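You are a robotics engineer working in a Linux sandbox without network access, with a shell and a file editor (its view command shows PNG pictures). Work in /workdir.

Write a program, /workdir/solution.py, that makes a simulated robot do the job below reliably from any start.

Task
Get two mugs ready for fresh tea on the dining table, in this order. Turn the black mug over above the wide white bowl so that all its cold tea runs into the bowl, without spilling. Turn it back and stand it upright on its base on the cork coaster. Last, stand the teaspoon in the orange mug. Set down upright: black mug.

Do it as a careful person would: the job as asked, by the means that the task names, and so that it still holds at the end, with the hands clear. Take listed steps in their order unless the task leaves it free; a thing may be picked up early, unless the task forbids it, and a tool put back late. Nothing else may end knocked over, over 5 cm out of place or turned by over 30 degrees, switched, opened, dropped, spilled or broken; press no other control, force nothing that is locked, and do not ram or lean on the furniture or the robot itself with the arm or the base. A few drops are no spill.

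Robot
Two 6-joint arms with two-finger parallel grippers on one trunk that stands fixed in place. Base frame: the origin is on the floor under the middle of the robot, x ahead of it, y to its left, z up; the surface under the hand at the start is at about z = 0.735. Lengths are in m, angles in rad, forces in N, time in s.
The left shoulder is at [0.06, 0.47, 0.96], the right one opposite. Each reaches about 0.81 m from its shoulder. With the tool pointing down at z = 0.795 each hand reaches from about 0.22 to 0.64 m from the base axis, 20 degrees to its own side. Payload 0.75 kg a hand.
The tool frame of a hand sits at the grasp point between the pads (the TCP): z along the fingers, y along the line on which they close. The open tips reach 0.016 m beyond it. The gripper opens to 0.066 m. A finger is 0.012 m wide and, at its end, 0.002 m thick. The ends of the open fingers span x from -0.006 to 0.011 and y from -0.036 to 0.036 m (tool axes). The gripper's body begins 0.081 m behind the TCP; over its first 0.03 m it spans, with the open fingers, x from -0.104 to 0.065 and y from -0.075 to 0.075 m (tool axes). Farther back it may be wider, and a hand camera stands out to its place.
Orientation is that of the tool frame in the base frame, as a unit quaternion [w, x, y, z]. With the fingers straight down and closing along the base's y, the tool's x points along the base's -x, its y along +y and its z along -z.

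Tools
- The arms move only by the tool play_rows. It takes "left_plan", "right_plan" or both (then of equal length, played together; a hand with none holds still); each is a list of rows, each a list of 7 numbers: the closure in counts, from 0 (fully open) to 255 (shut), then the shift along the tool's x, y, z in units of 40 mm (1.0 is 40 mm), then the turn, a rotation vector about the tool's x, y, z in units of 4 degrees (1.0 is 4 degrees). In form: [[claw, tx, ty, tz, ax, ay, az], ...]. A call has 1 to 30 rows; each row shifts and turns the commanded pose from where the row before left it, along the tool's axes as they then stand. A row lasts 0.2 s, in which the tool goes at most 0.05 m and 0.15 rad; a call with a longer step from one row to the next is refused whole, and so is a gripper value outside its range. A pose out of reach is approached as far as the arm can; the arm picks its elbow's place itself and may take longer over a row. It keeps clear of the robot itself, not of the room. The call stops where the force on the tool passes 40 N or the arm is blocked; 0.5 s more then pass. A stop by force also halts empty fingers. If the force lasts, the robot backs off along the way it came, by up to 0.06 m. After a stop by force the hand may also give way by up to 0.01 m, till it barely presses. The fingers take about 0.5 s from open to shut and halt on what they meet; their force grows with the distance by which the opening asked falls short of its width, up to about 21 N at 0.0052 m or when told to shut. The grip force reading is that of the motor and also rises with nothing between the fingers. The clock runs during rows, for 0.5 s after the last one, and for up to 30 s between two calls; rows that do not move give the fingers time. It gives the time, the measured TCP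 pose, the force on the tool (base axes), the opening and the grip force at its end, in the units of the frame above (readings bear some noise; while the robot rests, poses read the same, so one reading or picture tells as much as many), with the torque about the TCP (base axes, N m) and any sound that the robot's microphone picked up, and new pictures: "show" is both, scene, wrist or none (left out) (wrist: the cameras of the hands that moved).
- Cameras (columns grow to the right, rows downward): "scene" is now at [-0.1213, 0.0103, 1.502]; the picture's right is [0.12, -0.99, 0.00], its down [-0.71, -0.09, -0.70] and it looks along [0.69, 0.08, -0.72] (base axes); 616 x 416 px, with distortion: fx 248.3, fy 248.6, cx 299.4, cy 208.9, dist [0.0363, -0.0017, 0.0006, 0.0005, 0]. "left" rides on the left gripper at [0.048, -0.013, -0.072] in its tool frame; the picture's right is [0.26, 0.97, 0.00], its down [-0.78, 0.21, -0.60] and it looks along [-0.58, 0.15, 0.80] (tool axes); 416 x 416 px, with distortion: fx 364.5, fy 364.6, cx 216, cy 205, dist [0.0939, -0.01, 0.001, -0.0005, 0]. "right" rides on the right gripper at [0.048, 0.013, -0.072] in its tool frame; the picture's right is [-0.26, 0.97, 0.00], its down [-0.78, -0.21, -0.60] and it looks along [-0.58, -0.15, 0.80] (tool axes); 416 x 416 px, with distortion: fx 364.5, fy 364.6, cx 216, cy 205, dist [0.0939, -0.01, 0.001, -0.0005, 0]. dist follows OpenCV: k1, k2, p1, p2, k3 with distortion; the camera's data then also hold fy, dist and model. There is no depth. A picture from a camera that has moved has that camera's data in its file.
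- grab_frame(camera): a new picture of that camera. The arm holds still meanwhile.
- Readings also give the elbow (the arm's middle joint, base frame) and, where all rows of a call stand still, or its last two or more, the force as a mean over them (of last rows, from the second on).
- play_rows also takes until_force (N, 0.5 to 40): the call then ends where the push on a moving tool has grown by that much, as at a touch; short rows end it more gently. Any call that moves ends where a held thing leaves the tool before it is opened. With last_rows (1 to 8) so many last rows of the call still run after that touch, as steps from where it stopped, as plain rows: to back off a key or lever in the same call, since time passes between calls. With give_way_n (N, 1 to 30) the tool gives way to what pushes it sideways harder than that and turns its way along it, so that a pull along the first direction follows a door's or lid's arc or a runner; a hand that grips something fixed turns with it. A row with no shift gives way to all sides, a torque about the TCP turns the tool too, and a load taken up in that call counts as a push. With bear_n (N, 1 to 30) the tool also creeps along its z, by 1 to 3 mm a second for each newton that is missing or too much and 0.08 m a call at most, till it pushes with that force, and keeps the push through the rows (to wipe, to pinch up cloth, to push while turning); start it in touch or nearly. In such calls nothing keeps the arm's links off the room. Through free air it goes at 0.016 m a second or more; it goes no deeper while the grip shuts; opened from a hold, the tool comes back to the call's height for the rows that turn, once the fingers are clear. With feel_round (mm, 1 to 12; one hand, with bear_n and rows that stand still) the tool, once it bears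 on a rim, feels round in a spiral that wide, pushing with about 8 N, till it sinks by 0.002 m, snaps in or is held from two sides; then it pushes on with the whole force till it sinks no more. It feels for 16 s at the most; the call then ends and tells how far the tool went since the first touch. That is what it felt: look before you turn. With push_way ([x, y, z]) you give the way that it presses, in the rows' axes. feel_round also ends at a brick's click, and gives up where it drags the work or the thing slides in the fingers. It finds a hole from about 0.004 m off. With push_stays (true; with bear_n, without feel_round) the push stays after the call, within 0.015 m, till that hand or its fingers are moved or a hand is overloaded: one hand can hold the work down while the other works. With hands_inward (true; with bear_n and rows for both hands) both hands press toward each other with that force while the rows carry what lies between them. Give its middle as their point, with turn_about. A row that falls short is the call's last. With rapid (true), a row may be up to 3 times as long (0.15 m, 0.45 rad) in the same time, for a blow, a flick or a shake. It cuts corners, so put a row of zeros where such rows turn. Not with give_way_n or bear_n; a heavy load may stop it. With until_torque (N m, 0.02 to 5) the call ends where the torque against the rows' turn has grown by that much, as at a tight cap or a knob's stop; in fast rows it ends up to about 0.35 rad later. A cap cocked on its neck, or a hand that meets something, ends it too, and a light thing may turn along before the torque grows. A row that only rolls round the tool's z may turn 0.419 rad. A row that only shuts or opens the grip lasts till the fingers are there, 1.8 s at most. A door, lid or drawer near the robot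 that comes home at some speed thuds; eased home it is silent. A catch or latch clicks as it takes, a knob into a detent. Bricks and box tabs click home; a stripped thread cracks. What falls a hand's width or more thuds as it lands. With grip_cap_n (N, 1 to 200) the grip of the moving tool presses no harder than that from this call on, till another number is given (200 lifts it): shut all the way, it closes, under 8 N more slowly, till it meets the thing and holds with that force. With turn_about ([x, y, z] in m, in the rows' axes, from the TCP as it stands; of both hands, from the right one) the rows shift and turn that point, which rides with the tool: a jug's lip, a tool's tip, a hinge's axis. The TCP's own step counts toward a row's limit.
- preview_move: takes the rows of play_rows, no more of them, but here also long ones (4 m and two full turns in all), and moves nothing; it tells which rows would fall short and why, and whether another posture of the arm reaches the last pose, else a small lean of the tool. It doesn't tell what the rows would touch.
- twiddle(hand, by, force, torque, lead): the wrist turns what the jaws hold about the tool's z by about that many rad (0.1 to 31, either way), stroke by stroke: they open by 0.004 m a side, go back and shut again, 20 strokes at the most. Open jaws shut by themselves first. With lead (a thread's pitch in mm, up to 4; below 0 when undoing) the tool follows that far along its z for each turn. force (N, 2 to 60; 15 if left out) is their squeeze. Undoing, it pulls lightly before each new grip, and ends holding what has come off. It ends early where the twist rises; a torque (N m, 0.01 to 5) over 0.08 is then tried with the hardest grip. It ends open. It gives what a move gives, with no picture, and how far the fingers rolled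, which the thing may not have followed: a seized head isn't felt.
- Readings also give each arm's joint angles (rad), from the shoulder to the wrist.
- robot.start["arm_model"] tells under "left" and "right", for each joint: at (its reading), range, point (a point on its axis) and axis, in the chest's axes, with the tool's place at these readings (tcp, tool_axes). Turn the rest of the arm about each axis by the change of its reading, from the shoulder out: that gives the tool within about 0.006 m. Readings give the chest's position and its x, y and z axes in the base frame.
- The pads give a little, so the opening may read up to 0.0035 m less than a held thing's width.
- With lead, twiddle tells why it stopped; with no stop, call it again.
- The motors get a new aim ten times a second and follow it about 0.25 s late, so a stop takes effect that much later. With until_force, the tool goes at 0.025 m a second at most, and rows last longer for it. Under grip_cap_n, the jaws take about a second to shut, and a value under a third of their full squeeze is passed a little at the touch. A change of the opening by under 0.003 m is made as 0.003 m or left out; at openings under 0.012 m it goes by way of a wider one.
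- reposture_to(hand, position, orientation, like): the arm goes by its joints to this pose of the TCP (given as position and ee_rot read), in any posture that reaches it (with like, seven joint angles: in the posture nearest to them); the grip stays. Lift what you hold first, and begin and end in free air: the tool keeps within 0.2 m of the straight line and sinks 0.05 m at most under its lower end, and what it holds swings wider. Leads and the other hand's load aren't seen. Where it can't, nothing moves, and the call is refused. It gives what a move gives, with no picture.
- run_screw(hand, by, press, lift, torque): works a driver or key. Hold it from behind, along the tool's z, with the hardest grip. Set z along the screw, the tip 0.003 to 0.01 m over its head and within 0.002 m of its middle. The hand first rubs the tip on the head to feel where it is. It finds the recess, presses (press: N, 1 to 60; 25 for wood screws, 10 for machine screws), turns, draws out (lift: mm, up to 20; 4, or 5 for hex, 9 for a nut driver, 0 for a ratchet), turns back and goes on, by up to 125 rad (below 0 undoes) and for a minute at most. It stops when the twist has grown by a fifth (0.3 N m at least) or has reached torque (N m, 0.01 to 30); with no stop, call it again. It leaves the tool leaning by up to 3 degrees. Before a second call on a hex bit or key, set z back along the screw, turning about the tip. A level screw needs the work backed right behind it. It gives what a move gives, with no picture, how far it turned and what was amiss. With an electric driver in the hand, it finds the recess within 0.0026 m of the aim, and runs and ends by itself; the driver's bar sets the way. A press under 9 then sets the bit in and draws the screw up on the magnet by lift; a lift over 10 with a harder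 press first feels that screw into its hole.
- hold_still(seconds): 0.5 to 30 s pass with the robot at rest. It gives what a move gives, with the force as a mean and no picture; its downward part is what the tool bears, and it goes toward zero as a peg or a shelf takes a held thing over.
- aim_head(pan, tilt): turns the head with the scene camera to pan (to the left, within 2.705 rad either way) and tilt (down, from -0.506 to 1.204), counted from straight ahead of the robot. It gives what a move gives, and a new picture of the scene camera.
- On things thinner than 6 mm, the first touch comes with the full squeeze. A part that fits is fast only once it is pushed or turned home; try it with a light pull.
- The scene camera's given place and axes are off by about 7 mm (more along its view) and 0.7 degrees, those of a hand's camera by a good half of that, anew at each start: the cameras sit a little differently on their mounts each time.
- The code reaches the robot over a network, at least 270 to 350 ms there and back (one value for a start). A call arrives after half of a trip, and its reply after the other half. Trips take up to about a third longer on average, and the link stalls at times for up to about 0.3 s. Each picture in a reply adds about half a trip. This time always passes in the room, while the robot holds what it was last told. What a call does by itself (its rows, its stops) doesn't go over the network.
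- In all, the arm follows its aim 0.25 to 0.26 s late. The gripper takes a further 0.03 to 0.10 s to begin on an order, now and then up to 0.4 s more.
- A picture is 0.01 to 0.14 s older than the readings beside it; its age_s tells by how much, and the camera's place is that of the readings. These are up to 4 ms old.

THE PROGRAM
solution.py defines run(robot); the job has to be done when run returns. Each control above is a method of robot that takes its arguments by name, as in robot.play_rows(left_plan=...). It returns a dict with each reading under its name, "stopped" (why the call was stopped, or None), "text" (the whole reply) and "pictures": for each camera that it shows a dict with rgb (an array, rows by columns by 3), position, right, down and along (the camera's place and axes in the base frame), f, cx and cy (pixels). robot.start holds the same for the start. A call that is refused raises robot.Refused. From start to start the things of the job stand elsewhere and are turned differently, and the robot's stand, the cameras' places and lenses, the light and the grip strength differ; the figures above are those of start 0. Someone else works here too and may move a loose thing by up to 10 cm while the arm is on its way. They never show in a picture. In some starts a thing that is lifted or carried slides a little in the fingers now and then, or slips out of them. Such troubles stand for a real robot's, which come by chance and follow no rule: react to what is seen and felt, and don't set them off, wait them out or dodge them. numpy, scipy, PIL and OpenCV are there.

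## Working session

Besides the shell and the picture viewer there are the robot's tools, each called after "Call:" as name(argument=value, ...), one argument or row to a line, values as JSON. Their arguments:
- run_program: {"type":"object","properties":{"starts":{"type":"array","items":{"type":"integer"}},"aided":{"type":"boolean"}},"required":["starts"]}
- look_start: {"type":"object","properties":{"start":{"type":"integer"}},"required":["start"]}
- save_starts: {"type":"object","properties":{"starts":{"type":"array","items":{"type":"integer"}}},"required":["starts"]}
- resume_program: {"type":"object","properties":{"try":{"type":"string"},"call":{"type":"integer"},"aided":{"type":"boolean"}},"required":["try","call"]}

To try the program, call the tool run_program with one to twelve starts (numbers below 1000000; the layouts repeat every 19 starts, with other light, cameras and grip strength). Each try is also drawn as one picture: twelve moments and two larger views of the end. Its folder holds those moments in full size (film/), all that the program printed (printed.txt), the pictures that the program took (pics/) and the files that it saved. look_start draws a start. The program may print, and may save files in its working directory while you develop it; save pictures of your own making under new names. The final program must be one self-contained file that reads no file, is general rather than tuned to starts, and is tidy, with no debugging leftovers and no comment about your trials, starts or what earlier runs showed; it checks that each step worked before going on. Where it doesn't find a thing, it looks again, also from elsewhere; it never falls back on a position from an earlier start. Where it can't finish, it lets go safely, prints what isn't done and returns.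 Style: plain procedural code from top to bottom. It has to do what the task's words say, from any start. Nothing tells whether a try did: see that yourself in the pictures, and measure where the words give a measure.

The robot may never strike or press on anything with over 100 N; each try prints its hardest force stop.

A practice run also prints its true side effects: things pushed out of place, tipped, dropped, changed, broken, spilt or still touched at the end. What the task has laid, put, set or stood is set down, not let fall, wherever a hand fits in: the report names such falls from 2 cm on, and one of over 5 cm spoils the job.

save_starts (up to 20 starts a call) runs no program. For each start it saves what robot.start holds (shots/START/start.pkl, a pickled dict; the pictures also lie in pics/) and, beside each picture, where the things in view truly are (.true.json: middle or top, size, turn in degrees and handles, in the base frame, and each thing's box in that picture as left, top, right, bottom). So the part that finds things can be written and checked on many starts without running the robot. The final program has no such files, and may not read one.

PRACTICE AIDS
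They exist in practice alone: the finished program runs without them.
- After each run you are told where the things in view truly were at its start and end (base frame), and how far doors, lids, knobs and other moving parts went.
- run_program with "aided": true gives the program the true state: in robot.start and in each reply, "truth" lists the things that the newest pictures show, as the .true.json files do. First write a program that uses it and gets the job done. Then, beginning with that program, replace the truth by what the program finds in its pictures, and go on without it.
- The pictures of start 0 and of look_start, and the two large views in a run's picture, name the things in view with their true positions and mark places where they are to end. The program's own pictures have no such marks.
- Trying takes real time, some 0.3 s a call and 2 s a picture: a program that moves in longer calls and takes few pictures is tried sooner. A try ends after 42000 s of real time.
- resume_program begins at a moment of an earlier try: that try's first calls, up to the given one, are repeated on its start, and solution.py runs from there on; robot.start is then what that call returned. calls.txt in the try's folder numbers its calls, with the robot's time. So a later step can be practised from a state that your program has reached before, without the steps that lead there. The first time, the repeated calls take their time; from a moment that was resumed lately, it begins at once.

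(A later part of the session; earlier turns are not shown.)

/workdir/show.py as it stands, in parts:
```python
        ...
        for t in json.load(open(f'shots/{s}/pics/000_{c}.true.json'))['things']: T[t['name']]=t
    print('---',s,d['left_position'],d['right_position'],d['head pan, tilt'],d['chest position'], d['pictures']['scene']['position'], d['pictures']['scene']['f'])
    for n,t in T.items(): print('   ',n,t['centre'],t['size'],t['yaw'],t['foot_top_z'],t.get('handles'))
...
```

View /workdir/v/st0.png

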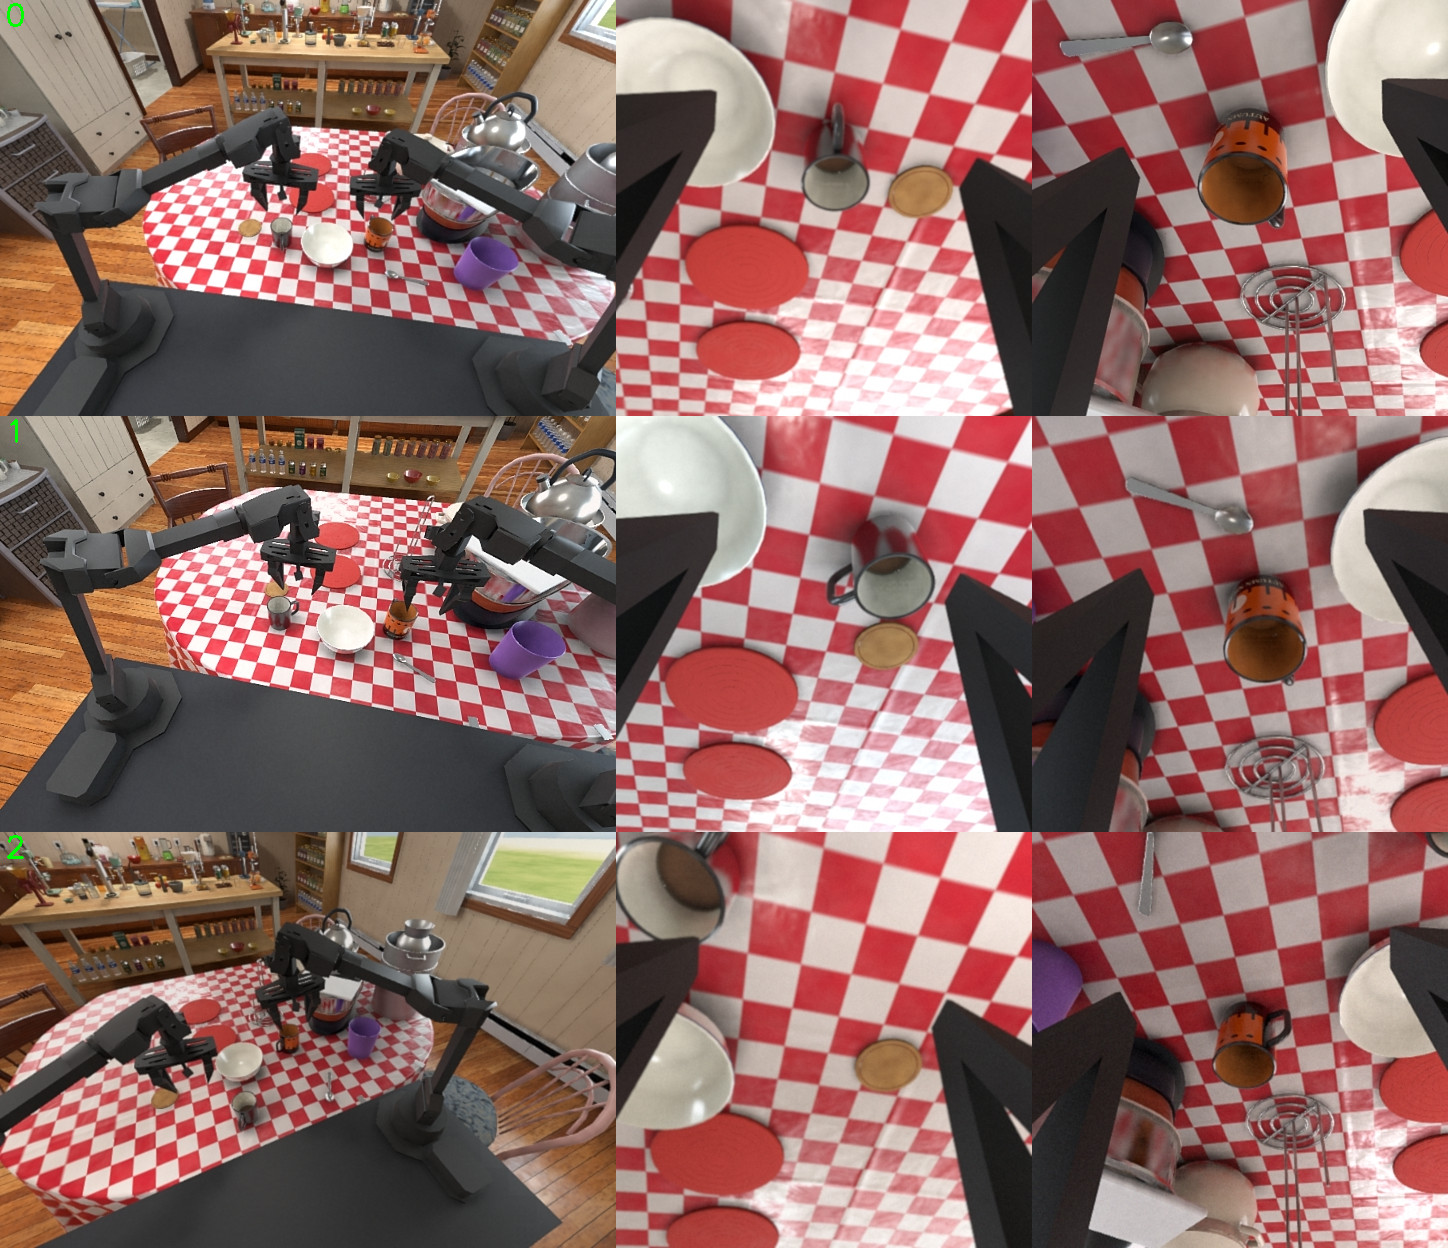

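View /workdir/v/st3.png

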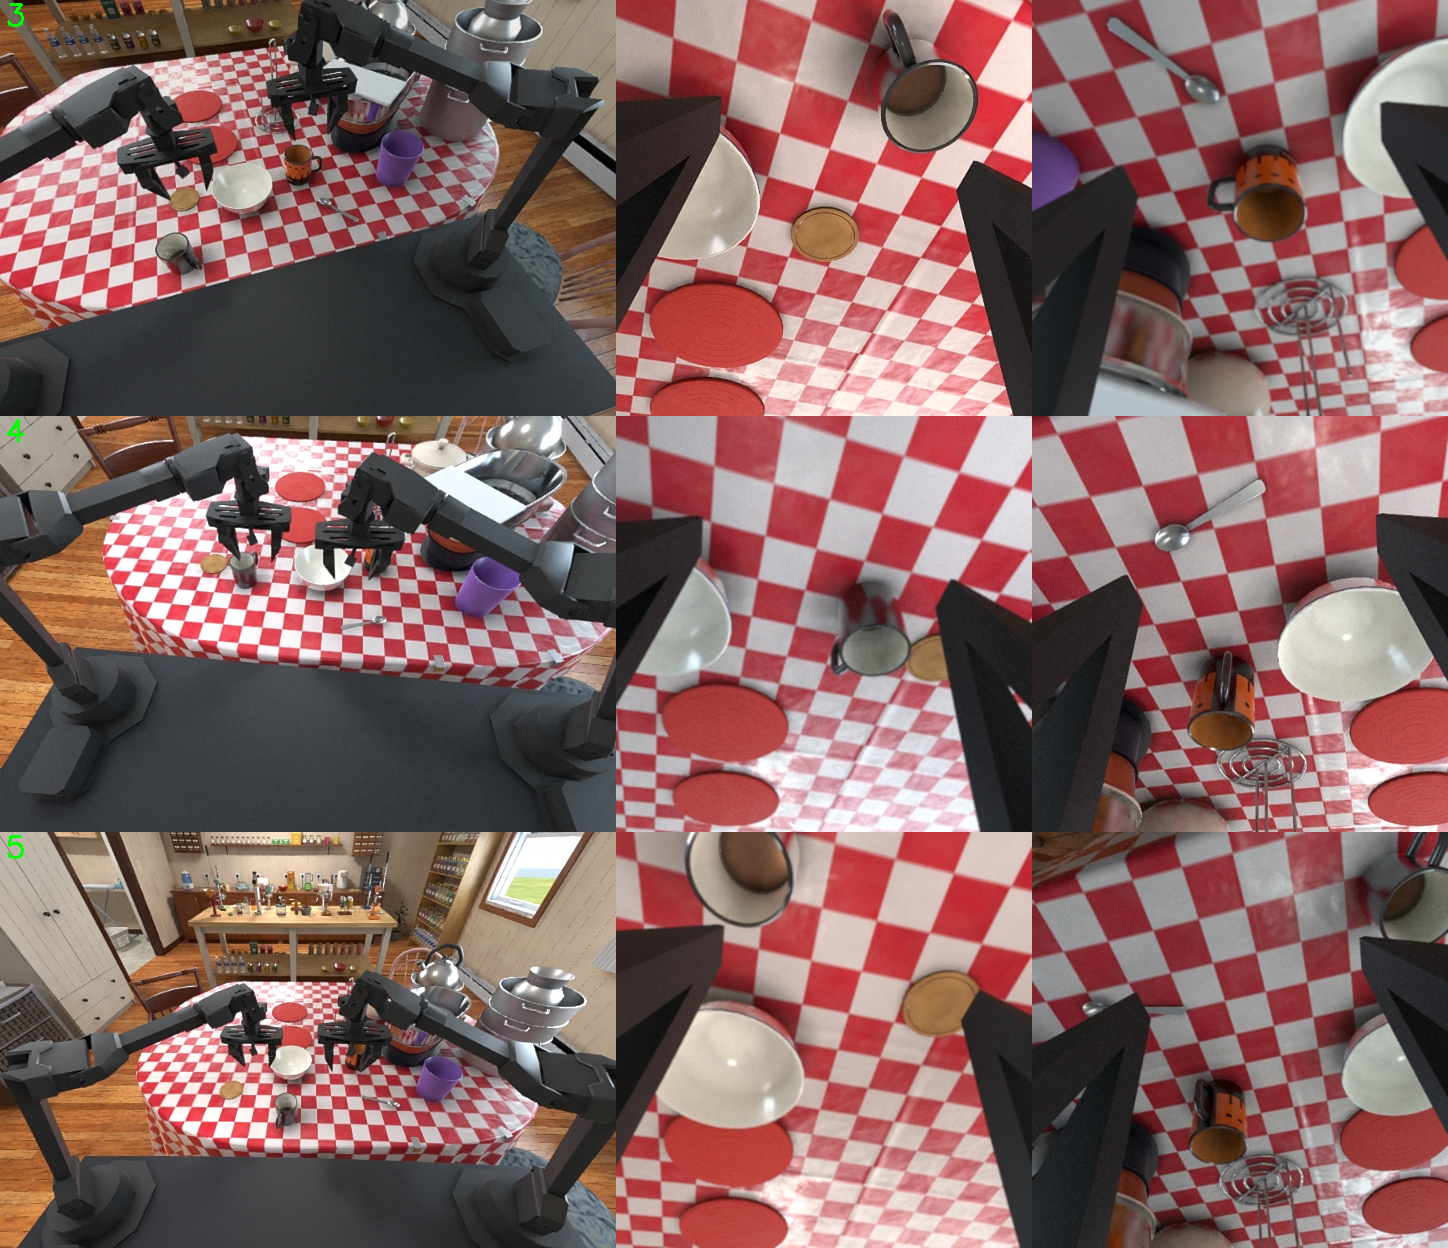

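View /workdir/v/st6.png

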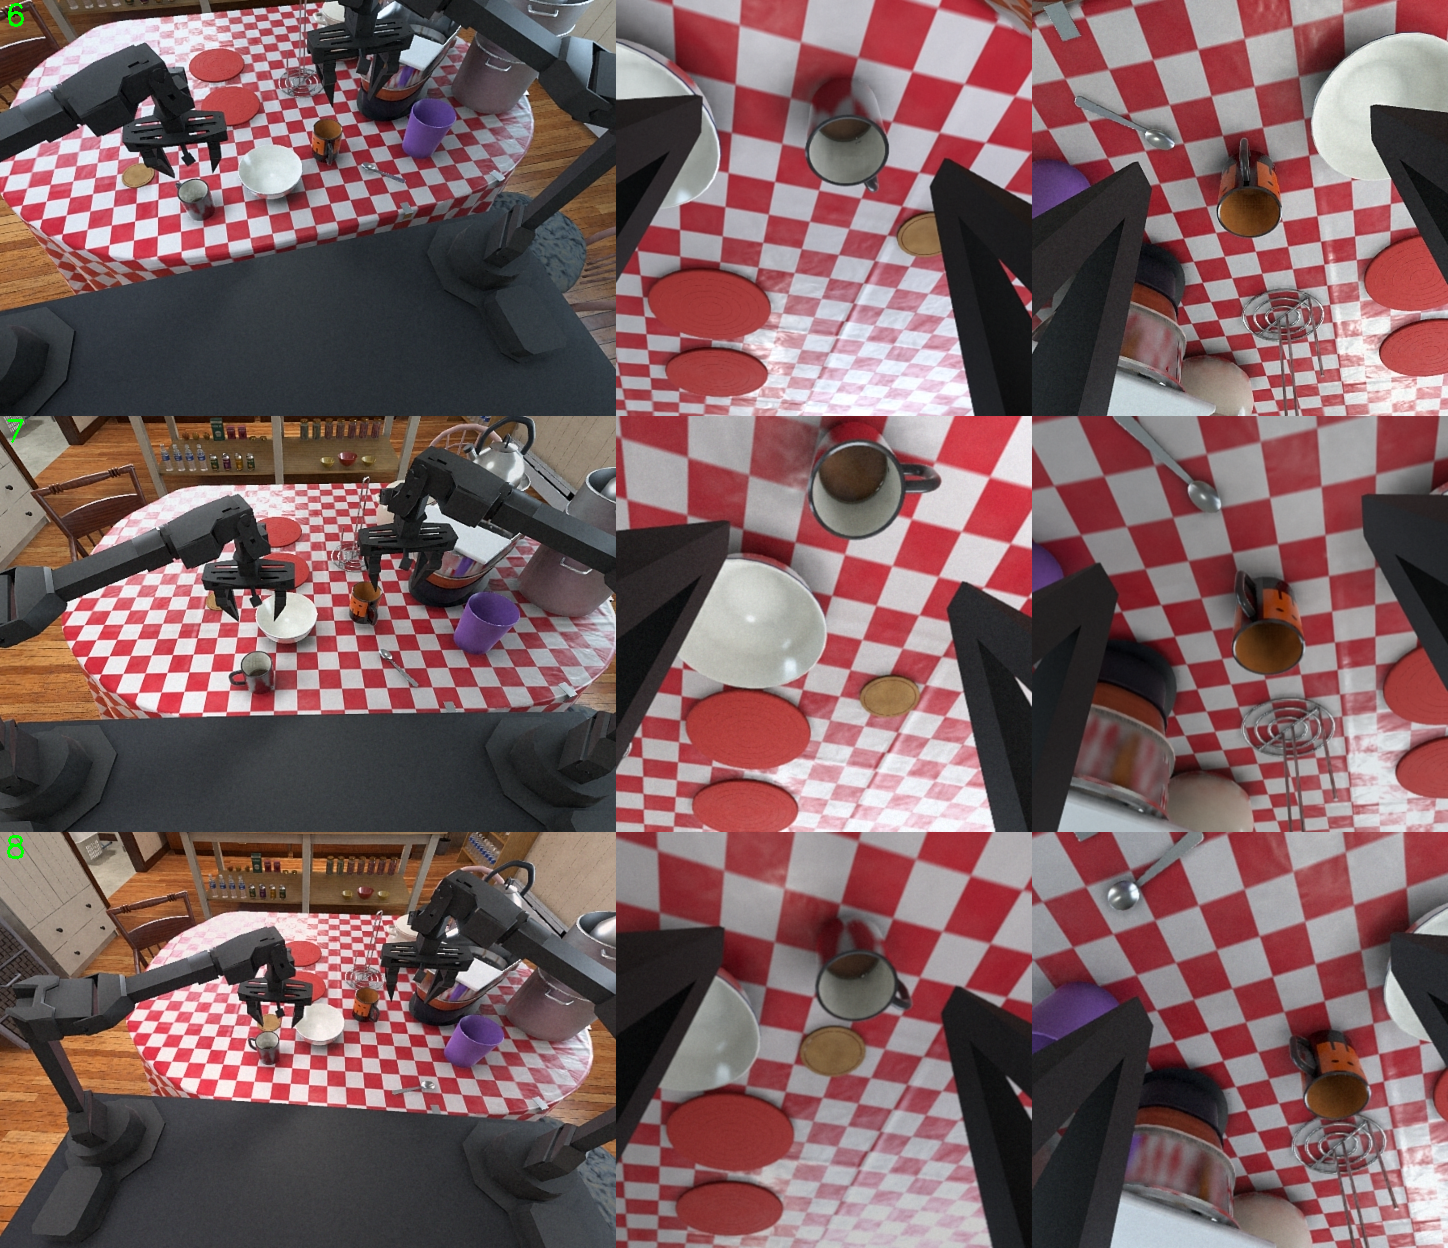

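```bash
cd /workdir; cat > lib0.py <<'E'
import pickle
import numpy as np, cv2
from scipy.spatial.transform import Rotation as Rot
np.set_printoptions(precision=4, suppress=True, linewidth=160)
SG={'left':-1,'right':1}
SH={'left':np.array([.06,.47,.96]),'right':np.array([.06,-.47,.96])}
L1,L2,L3,OFF=.3059,.3,.1997,.1974
LO=np.array([-3.054,-1.815,.035,-3.054,-1.8326,-3.054]);HI=np.array([3.054,1.2217,3.1067,3.054,2.199,3.054])
def Rx(a): return Rot.from_rotvec([a,0,0]).as_matrix()
def Ry(a): return Rot.from_rotvec([0,a,0]).as_matrix()
def Rz(a): return Rot.from_rotvec([0,0,a]).as_matrix()
def q2R(q): return Rot.from_quat([q[1],q[2],q[3],q[0]]).as_matrix()
def R2q(R):
    q=Rot.from_matrix(R).as_quat(); return [float(q[3]),float(q[0]),float(q[1]),float(q[2])]
def rv(R): return Rot.from_matrix(R).as_rotvec()
def fk(h,q):
    s=SG[h]; A=Rz(s*q[0]); e=SH[h]+A@Ry(q[1]+OFF)@[0,0,L1]; B=A@Ry(q[1]+q[2]); w=e+B@[0,0,L2]
    R=B@Rz(s*q[3])@Ry(q[4])@Rz(s*q[5]); return w+R[:,2]*L3,R
def ik(h,p,R):
    s=SG[h]; w=p-R[:,2]*L3-SH[h]; az=np.arctan2(w[1],w[0]); r=np.hypot(w[0],w[1]); d=np.linalg.norm(w)
    if d>L1+L2-1e-4: return []
    a=np.arctan2(r,w[2]); u=a-np.arccos((L1*L1+d*d-L2*L2)/(2*L1*d)); f=a+np.arccos((L2*L2+d*d-L1*L1)/(2*L2*d))
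    M=(Rz(az)@Ry(f)).T@R; out=[]
    for sg in (1,-1):
        q5=sg*np.arccos(np.clip(M[2,2],-1,1)); q4=np.arctan2(sg*M[1,2],sg*M[0,2])
        N=(Rz(q4)@Ry(q5)).T@M; q6=np.arctan2(N[1,0],N[0,0])
        out.append(np.array([s*az,u-OFF,f-u+OFF,s*q4,q5,s*q6]))
    return out
def toolR(az,pitch,roll=0):
    return Rz(az)@Ry(np.pi/2+pitch)@Rz(roll)
def q6(r,h): return np.delete(np.array(r[h+'_joint angles']),2)
def q7(q): return [float(x) for x in np.insert(q,2,0.)]
class Bot:
    def __init__(s,robot):
        s.robot=robot; s.r=robot.start; s.log=[('start',None,robot.start)]
        s.cmd={h:s.pose(h) for h in SG}; s.claw={h:0 for h in SG}
    def pose(s,h): return np.array(s.r[h+'_position']),q2R(s.r[h+'_ee_rot'])
    def call(s,name,tag='',**k):
        r=getattr(s.robot,name)(**k)
        s.log.append((name+':'+tag,{h:s.cmd[h] for h in SG},r))
        if 'left_position' in r: s.r=r
        if r.get('stopped'): print('STOPPED',tag,r['stopped'])
        return r
    def rep(s,h,tag=''):
        p,R=s.pose(h); c=s.cmd[h]
        print(f"{tag} t={s.r['t']:.1f} p={p} dp={np.round((p-c[0])*1e3,1)} dR={np.round(np.degrees(rv(R@c[1].T)),1)} F={s.r[h+'_ft_force']} T={s.r[h+'_wrist_torque']} w={s.r[h+'_grip_width']} g={s.r[h+'_grasp_force']} q={np.round(np.degrees(q6(s.r,h)))}")
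    def path(s,h,poses,tag='',**k):
        for i in range(0,len(poses),30):
            rows=[]; p,R=s.cmd[h]
            for p2,R2 in poses[i:i+30]:
                rows.append([s.claw[h]]+list(R.T@(p2-p)/.04)+list(np.degrees(rv(R.T@R2))/4)); p,R=p2,R2
            s.cmd[h]=(p,R); kk=dict(k)
            if i+30<len(poses): kk.pop('show',None)
            r=s.call('play_rows',tag,**{h+'_plan':[[float(x) for x in row] for row in rows]},**kk)
            if r.get('stopped'): s.cmd[h]=s.pose(h); break
        return r
    def move(s,h,p2,R2=None,v=.03,w=.12,tag='',**k):
        p,R=s.cmd[h]; p2=np.array(p2,float); R2=R if R2 is None else R2; d=rv(R.T@R2)
        n=max(1,int(np.ceil(max(np.linalg.norm(p2-p)/v,np.linalg.norm(d)/w))))
        return s.path(h,[(p+(p2-p)*t,R@Rot.from_rotvec(d*t).as_matrix()) for t in np.arange(1,n+1)/n],tag,**k)
    def grip(s,h,c,n=1,tag='',**k):
        s.claw[h]=c; return s.path(h,[s.cmd[h]]*n,tag,**k)
    def repost(s,h,p,R,like=None,tag=''):
        k={} if like is None else {'like':q7(like)}
        s.cmd[h]=(np.array(p),R)
        return s.call('reposture_to',tag,hand=h,position=[float(x) for x in p],orientation=R2q(R),**k)
    def snap(s,c,tag=''): return s.call('grab_frame',tag,camera=c)
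    def save(s): pickle.dump(s.log,open('log.pkl','wb'))
def truth(r): return {t['name']:t for t in (r['truth']['things'] if isinstance(r['truth'],dict) else r['truth'])}
def axis_of(t):
    y=np.radians(t['yaw']); return np.array(t['centre'][:2])-.0195*np.array([np.cos(y),np.sin(y)])
E
cat > e1.py <<'E'
def run(robot):
    b=Bot(robot); h='left'
    print(type(robot.start['truth']))
    try:
        T=truth(robot.start); m=axis_of(T['coffee mug'])
        print('fk',fk(h,q6(b.r,h))[0],b.pose(h)[0], ik(h,*b.pose(h)))
        for i in range(3):
            b.grip(h,0,2); b.rep(h,'still')
        print(b.r['text'])
        p0,R0=b.cmd[h]
        for d in ([.05,0,0],[0,0,0],[0,0,-.05],[0,0,0],[0,0,.005],[0,0,.01],[0,0,.015],[0,0,0]):
            b.move(h,p0+d); b.rep(h,str(d))
        b.move(h,[m[0],m[1],.95],toolR(-.6,np.pi/2),show='both'); b.rep(h,'above')
        b.move(h,[m[0],m[1],.89],toolR(-.6,np.radians(55)),show='both'); b.rep(h,'above55')
        b.move(h,[m[0]-.03,m[1]+.1,.87],toolR(-1.1,np.radians(45)),show='both'); b.rep(h,'side')
        b.move(h,[m[0]-.03,m[1]+.1,.81],toolR(-1.1,np.radians(35)),show='both'); b.rep(h,'side2')
        b.move(h,[.4,.1,1.0],toolR(-.8,np.radians(60)),show='both'); b.rep(h,'up')
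        b.call('aim_head',pan=0.1,tilt=.85)
        print(b.r['text'])
        b.move(h,[.3,.05,1.15],toolR(-1.2,np.radians(20)),show='both'); b.rep(h,'up')
        b.grip(h,255,1,show='both'); b.rep(h,'shut')
        for c in (200,150,100,50,0):
            b.grip(h,c,1,show='wrist'); b.rep(h,str(c))
    finally:
        b.save()
E
cat lib0.py e1.py > solution.py
```

```text
(no output)
```

Call:
run_program(
  starts=[0],
  aided=true,
)

```text
start 0: the program ran to its end; ended at 39 s after 24 calls; force stops 0; side effects: none; picture: runs/002_start0/film.png
truly, at the start (base frame, m): coffee mug middle [0.44, 0.146, 0.781], turned -170.0 degrees; noodle bowl middle [0.419, -0.019, 0.773], turned -172.0 degrees; cork coaster middle [0.504, 0.291, 0.738], turned -117.0 degrees; teaspoon middle [0.355, -0.296, 0.74], turned -7.0 degrees; autumn mug middle [0.508, -0.197, 0.788], turned 16.0 degrees; plastic box lid middle [0.575, -0.425, 0.988], turned 130.0 degrees
truly, at the end (base frame, m): coffee mug middle [0.44, 0.146, 0.781], turned -170.0 degrees; noodle bowl middle [0.419, -0.019, 0.773], turned -172.0 degrees; cork coaster middle [0.504, 0.291, 0.738], turned -117.0 degrees; teaspoon middle [0.355, -0.296, 0.74], turned -7.0 degrees; autumn mug middle [0.508, -0.197, 0.788], turned 16.0 degrees; plastic box lid middle [0.575, -0.425, 0.988], turned 130.0 degrees
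1, -5.2] T=[0.18, 0.29, 0.03] w=0.0659 g=0.2 q=[ 40.  20. 106.  -8.  21.  13.]
side t=20.7 p=[0.4316 0.2481 0.8639] dp=[ 2.4 -1.3 -6.1] dR=[0.1 1.1 0. ] F=[10.6, -4.8, -7.7] T=[0.34, -0.2, 0.2] w=0.0659 g=0.1 q=[  17.   14.  126.   80.   31. -114.]
side2 t=22.4 p=[0.4328 0.2457 0.8196] dp=[ 3.6 -3.7  9.6] dR=[-0.1 -0.5 -0.4] F=[3.8, -1.8, 4.9] T=[0.41, 0.09, 0.1] w=0.0659 g=0.2 q=[  15.   25.  130.  112.   42. -152.]
up t=25.4 p=[0.3999 0.1029 1.0032] dp=[-0.1  2.9  3.2] dR=[-0.8 -0.3 -0. ] F=[-9.7, 10.5, -4.5] T=[-0.32, -0.2, 0.02] w=0.0659 g=0.0 q=[47.  9. 95. -1. 45.  2.]
t: 27.2
left_position: [0.4004, 0.1023, 1.0043]
left_ee_rot: [0.243, 0.376, 0.888, -0.105]
left_ft_force: [-8.5, 10.8, -4.1]
left_wrist_torque: [-0.34, -0.2, 0.01]
left_grip_width: 0.0659
left_grasp_force: 0.1
left_joint angles: [0.829, 0.162, 0.0, 1.646, -0.016, 0.798, 0.037]
left_elbow: [0.1328, 0.3911, 1.246]
right_position: [0.3303, -0.1266, 1.0555]
right_ee_rot: [-0.003, -0.001, 1.0, -0.004]
right_ft_force: [0.3, -0.1, -0.1]
right_wrist_torque: [-0.02, 0.02, 0.01]
right_grip_width: 0.0659
right_grasp_force: 0.0
right_joint angles: [0.902, 0.279, 0.0, 1.215, 0.002, 1.66, 0.901]
right_elbow: [0.147, -0.3602, 1.2319]
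chest position: [0.0001, 0.0, 0.9601]
chest axes: [[1.0, 0.0, 0.0], [0.0, 1.0, 0.0], [0.0, 0.0, 1.0]]
head pan, tilt: [0.099, 0.848]
up t=29.7 p=[0.3013 0.0481 1.1427] dp=[ 1.3 -1.9 -7.3] dR=[ 1.   0.3 -0.2] F=[10.3, -11.5, 2.6] T=[0.26, 0.18, -0.32] w=0.0659 g=0.1 q=[ 55. -10. 110.  49.  17. -53.]
shut t=31.6 p=[0.3004 0.048  1.1433] dp=[ 0.4 -2.  -6.7] dR=[0.5 0.3 0. ] F=[9.2, -12.2, 2.0] T=[0.17, 0.03, -0.19] w=0.0 g=15.0 q=[ 55. -10. 110.  50.  17. -53.]
200 t=33.2 p=[0.2998 0.0488 1.1416] dp=[-0.2 -1.2 -8.4] dR=[ 1.   0.8 -0.2] F=[1.7, -3.9, -5.9] T=[-0.17, -0.09, 0.22] w=0.0141 g=0.2 q=[ 55. -10. 110.  48.  18. -52.]
150 t=34.7 p=[0.2997 0.0489 1.142 ] dp=[-0.3 -1.1 -8. ] dR=[ 0.8  0.8 -0.2] F=[2.6, -6.4, -1.4] T=[-0.09, -0.12, 0.11] w=0.027 g=0.1 q=[ 55. -10. 110.  49.  18. -52.]
100 t=36.2 p=[0.2998 0.0489 1.1423] dp=[-0.2 -1.1 -7.7] dR=[ 1.   0.6 -0.1] F=[4.5, -8.8, 0.0] T=[0.18, 0.09, -0.21] w=0.0401 g=0.1 q=[ 55. -10. 110.  48.  17. -52.]
50 t=37.6 p=[0.2995 0.0488 1.1432] dp=[-0.5 -1.2 -6.8] dR=[ 0.8  0.4 -0.3] F=[4.8, -7.9, -0.3] T=[0.07, -0.03, -0.03] w=0.053 g=0.0 q=[ 55. -10. 110.  49.  17. -52.]
0 t=39.1 p=[0.2999 0.0486 1.1438] dp=[-0.1 -1.4 -6.2] dR=[0.5 0.4 0.1] F=[8.5, -9.3, 3.1] T=[0.27, 0.19, -0.34] w=0.0659 g=0.1 q=[ 55. -10. 110.  48.  17. -52.]
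```

```bash
cd /workdir; ls runs/002_start0 runs/002_start0/pics | head -80 | tr '\n' ' '; head -c 4200 runs/002_start0/printed.txt | grep -v "^right\|^chest"
```

```text
runs/002_start0: calls.txt film film.png log.pkl pics printed.txt solution.py  runs/002_start0/pics: 000_left.json 000_left.png 000_right.json 000_right.png 000_scene.json 000_scene.png 014_left.json 014_left.png 014_scene.json 014_scene.png 015_left.json 015_left.png 015_scene.json 015_scene.png 016_left.json 016_left.png 016_scene.json 016_scene.png 017_left.json 017_left.png 017_scene.json 017_scene.png 018_left.json 018_left.png 018_scene.json 018_scene.png 019_scene.json 019_scene.png 020_left.json 020_left.png 020_scene.json 020_scene.png 021_left.json 021_left.png 021_scene.json 021_scene.png 022_left.json 022_left.png 023_left.json 023_left.png 024_left.json 024_left.png 025_left.json 025_left.png 027_left.json 027_left.png <class 'list'>
fk [0.2725 0.0987 1.1104] [0.2729 0.0988 1.1102] [array([1.0495, 0.2788, 1.0289, 0.0013, 1.8438, 1.0498]), array([ 1.0495,  0.2788,  1.0289, -3.1403, -1.8438, -2.0918])]
still t=1.2 p=[0.2729 0.0987 1.1102] dp=[ 0.  -0.1  0. ] dR=[0. 0. 0.] F=[-2.0, 4.4, -3.0] T=[-0.07, -0.06, -0.05] w=0.0659 g=0.1 q=[ 60.  16.  59.   0. 106.  60.]
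still t=2.5 p=[0.2728 0.0987 1.1102] dp=[-0.1 -0.1  0. ] dR=[0. 0. 0.] F=[-1.3, 3.8, -2.9] T=[-0.14, -0.04, 0.0] w=0.0659 g=0.0 q=[ 60.  16.  59.   0. 106.  60.]
still t=3.8 p=[0.2728 0.0987 1.1103] dp=[-0.1 -0.1  0.1] dR=[0. 0. 0.] F=[-1.0, 3.0, -3.2] T=[-0.09, 0.0, -0.06] w=0.0659 g=0.0 q=[ 60.  16.  59.   0. 106.  60.]
t: 3.8
left_position: [0.2728, 0.0987, 1.1103]
left_ee_rot: [-0.003, 0.0, 1.0, 0.004]
left_ft_force: [-1.0, 3.0, -3.2]
left_mean force: [-1.63, 3.3, -2.26]
left_wrist_torque: [-0.09, 0.0, -0.06]
left_grip_width: 0.0659
left_grasp_force: 0.0
left_joint angles: [1.051, 0.279, 0.0, 1.028, 0.0, 1.845, 1.049]
left_elbow: [0.1301, 0.3481, 1.2321]
left joints allow a turn about the tool's z of: [4.014, -1.92]
head pan, tilt: [0.12, 0.799]
[0.05, 0, 0] t=5.0 p=[0.3198 0.1006 1.1132] dp=[-3.1  1.8  3. ] dR=[-0.3 -0.2  0. ] F=[-12.2, 17.8, -12.2] T=[-0.39, -0.27, 0.0] w=0.0659 g=0.0 q=[ 55.  22.  49.   0. 109.  55.]
[0, 0, 0] t=6.4 p=[0.2762 0.0965 1.0995] dp=[  3.3  -2.3 -10.7] dR=[ 1.3  0.7 -0. ] F=[11.5, -18.7, 9.5] T=[0.37, 0.19, 0.0] w=0.0659 g=0.0 q=[ 60.  17.  59.   0. 106.  60.]
[0, 0, -0.05] t=7.7 p=[0.2748 0.0966 1.051 ] dp=[ 1.9 -2.2 -9.2] dR=[ 1.5  0.8 -0. ] F=[11.2, -17.7, 6.1] T=[0.33, 0.23, -0.03] w=0.0659 g=0.1 q=[60. 16. 71.  0. 96. 60.]
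[0, 0, 0] t=9.0 p=[0.2729 0.1002 1.1096] dp=[ 0.   1.4 -0.6] dR=[-0.1 -0.1 -0. ] F=[-6.3, 12.1, -8.9] T=[-0.33, -0.16, -0.03] w=0.0659 g=0.1 q=[ 60.  16.  60.   0. 105.  60.]
[0, 0, 0.005] t=10.1 p=[0.2722 0.1009 1.118 ] dp=[-0.7  2.1  2.8] dR=[-0.3 -0.3 -0. ] F=[-8.3, 16.3, -12.2] T=[-0.43, -0.16, -0.01] w=0.0659 g=0.0 q=[ 60.  16.  58.   0. 107.  60.]
[0, 0, 0.01] t=11.1 p=[0.2718 0.1013 1.1232] dp=[-1.1  2.5  3. ] dR=[-0.5 -0.3  0. ] F=[-8.8, 17.1, -13.3] T=[-0.37, -0.23, -0.05] w=0.0659 g=0.1 q=[ 60.  16.  56.   0. 108.  60.]
[0, 0, 0.015] t=12.2 p=[0.2718 0.1014 1.1284] dp=[-1.1  2.6  3.2] dR=[-0.5 -0.3  0. ] F=[-9.7, 17.0, -13.2] T=[-0.43, -0.2, -0.01] w=0.0659 g=0.0 q=[ 60.  16.  55.   0. 109.  60.]
[0, 0, 0] t=13.2 p=[0.2734 0.0986 1.1113] dp=[ 0.5 -0.2  1.1] dR=[ 0.1 -0.  -0. ] F=[4.6, -7.2, 7.9] T=[0.36, 0.22, 0.0] w=0.0659 g=0.0 q=[ 60.  16.  58.   0. 106.  60.]
above t=15.9 p=[0.4548 0.1492 0.954 ] dp=[-4.4 -0.2  4. ] dR=[-0.2  0.5  0.2] F=[-15.0, 11.2, -2.2] T=[0.34, 0.28, -0.03] w=0.0659 g=0.1 q=[39. 32. 63.  0. 85.  5.]
above55 t=18.4 p=[0.4578 0.1514 0.8768] dp=[ -1.4   2.  -13.2] dR=[1.1 1.7 0. ] F=[13.7, -10.1, -5.2] T=[0.18, 0.29, 0.03] w=0.0659 g=0.2 q=[ 40.  20. 106.  -8.  21.  13.]
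side t=20.7 p=[0.4316 0.2481 0.8639] dp=[ 2.4 -1.3 -6.1] dR=[0.1 1.1 0. ] F=[10.6, -4.8, -7.7] T=[0.34, -0.2, 0.2] w=0.0659 g=0.1 q=[  17.   14.  126.   80.   31. -114.]
side2 t=22.4 p=[0.4328 0.2457 0.8196] dp=[ 3.6 -3.7  9.6] dR=[-0.1 -0.5 -0.4] F=[3.8, -1.8, 4.9] T=[0.41, 0.09, 0.1] w=0.0659 g=0.2 q=[  15.   25.  130.  112.   42. -152.]
up t=25.4 p=[0.3999 0.1029 1.0032] dp=[-0.1  2.9  3.2] dR=[-0.8 -0.3 -0. ] F=[-9.7, 10.5, -4.5] T=[-0.32, -0.2, 0.02] w=0.0659 g=0.0 q=[47.  9. 95. -1. 45.  2.]
t: 27.2
left_position: [0.4004, 0.1023, 1.0043]
left_ee_rot: [0.243, 0.376, 0.888, -0.105]
left_ft_force: [-8.5, 10.8, -4.1]
left_wrist_torque: [-0.34, -0.2, 0.01]
left_grip_width: 0.0659
left_grasp_force: 0.1
left_joint angles: [0.829, 0.162, 0.0, 1.646, -0.016, 0.798, 0.037]
left_elbow: [0.1328, 0.3911, 1.246]
```

```bash
cd /workdir; cat > mont.py <<'E'
import sys,pickle,numpy as np,cv2
def mont(ims,cols,path):
    H=max(i.shape[0] for i in ims); W=max(i.shape[1] for i in ims)
    ims=[np.pad(i,((0,H-i.shape[0]),(0,W-i.shape[1]),(0,0))) for i in ims]
    while len(ims)%cols: ims.append(np.zeros_like(ims[0]))
    cv2.imwrite(path,np.vstack([np.hstack(ims[i:i+cols]) for i in range(0,len(ims),cols)]))
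if __name__=='__main__':
    L=pickle.load(open(sys.argv[1]+'/log.pkl','rb')); cam=sys.argv[2].split(','); cols=int(sys.argv[3])
    sel=[int(x) for x in sys.argv[4].split(',')] if len(sys.argv)>4 else range(1,len(L))
    ims=[]
    for i in sel:
        for c in cam:
            p=L[i][2].get('pictures',{}).get(c)
            if p:
                im=p['rgb'][...,::-1].copy(); cv2.putText(im,f'{i} {L[i][0].split(":")[-1]}',(3,15),0,.5,(0,255,0),1); ims.append(im)
    mont(ims,cols,'v/m.png')
E
python3 mont.py runs/002_start0 left 4
```

```text
(no output)
```

View /workdir/v/m.png

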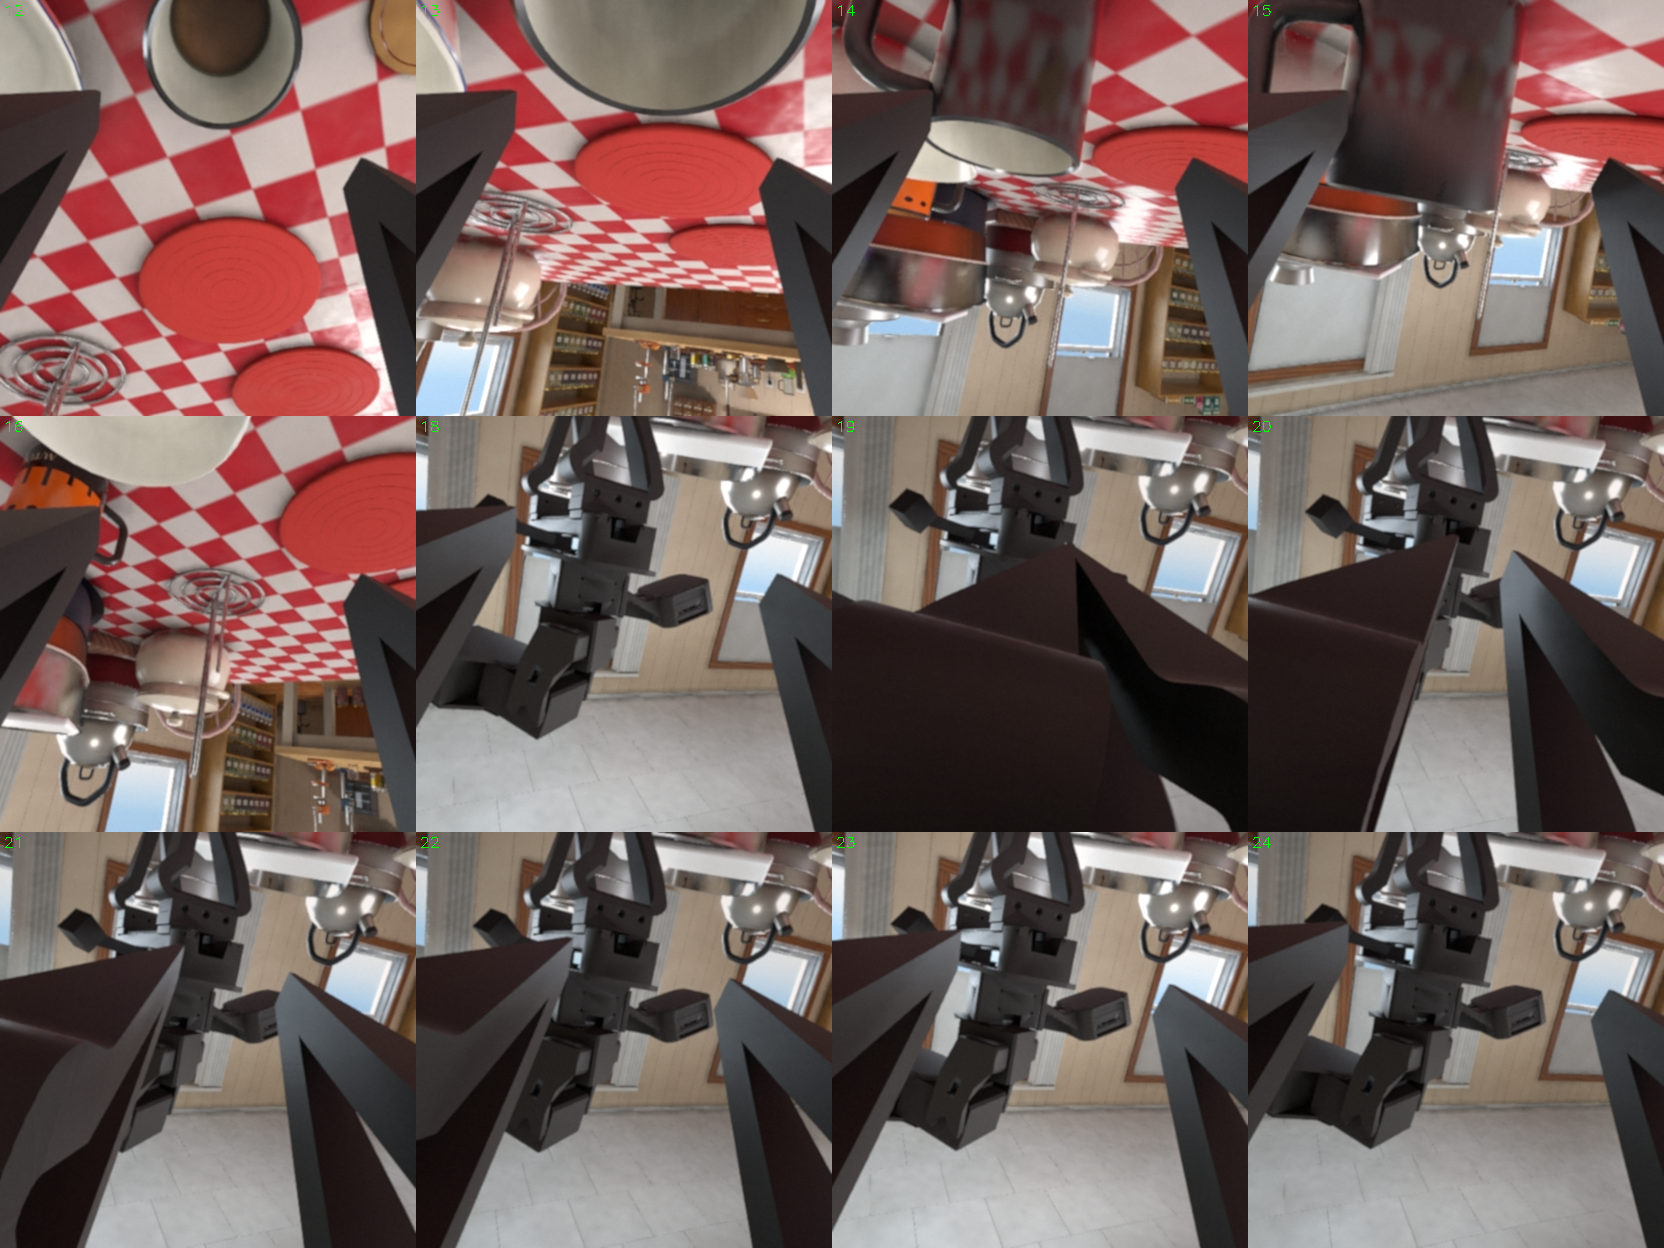

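```bash
cd /workdir; cat > vis0.py <<'E'
import numpy as np, cv2, pickle, json
def camR(p): return np.stack([p['right'],p['down'],p['along']],1)
def K(p): return np.array([[p['f'],0,p['cx']],[0,p['fy'],p['cy']],[0,0,1]])
def project(p,X):
    X=np.asarray(X,float); c=(X-p['position'])@camR(p); z=np.maximum(c[...,2],1e-3); x=c[...,0]/z; y=c[...,1]/z
    k1,k2,p1,p2,k3=p['dist']; r2=np.minimum(x*x+y*y,4); g=1+k1*r2+k2*r2*r2
    return np.stack([p['cx']+p['f']*(x*g+2*p1*x*y+p2*(r2+2*x*x)),p['cy']+p['fy']*(y*g+p1*(r2+2*y*y)+2*p2*x*y)],-1)
def ortho(p,x0=.15,x1=.95,y0=-.6,y1=.6,res=.001,z=.735):
    X,Y=np.meshgrid(np.arange(x1,x0,-res),np.arange(y1,y0,-res),indexing='ij')
    uv=project(p,np.stack([X,Y,np.full_like(X,z)],-1)).astype(np.float32)
    return cv2.remap(p['rgb'],uv[...,0],uv[...,1],cv2.INTER_CUBIC)
def start(s): return pickle.load(open(f'/workdir/shots/{s}/start.pkl','rb'))
def true(s):
    T={}
    for c in ['scene','left','right']:
        for t in json.load(open(f'/workdir/shots/{s}/pics/000_{c}.true.json'))['things']: T[t['name']]=t
    return T
E
python3 -c "
from vis0 import *
from mont import mont
d=start(7)
L=pickle.load(open('runs/002_start0/log.pkl','rb'))
a=ortho(d['pictures']['scene'],res=.0015); b=ortho(d['pictures']['left'],res=.0015)
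c=cv2.resize(L[15][2]['pictures']['scene']['rgb'][130:290,160:400],None,fx=3.33,fy=3.33,interpolation=cv2.INTER_CUBIC)
e=cv2.resize(L[18][2]['pictures']['right']['rgb'] if 'right' in L[18][2]['pictures'] else L[18][2]['pictures']['left']['rgb'][0:213,40:360],None,fx=2.5,fy=2.5,interpolation=cv2.INTER_CUBIC)
e=np.uint8(255*(e/255.)**.6)
mont([x[...,::-1] for x in (a,b,c,e)],2,'v/m.png')
"
```

```text
(no output)
```

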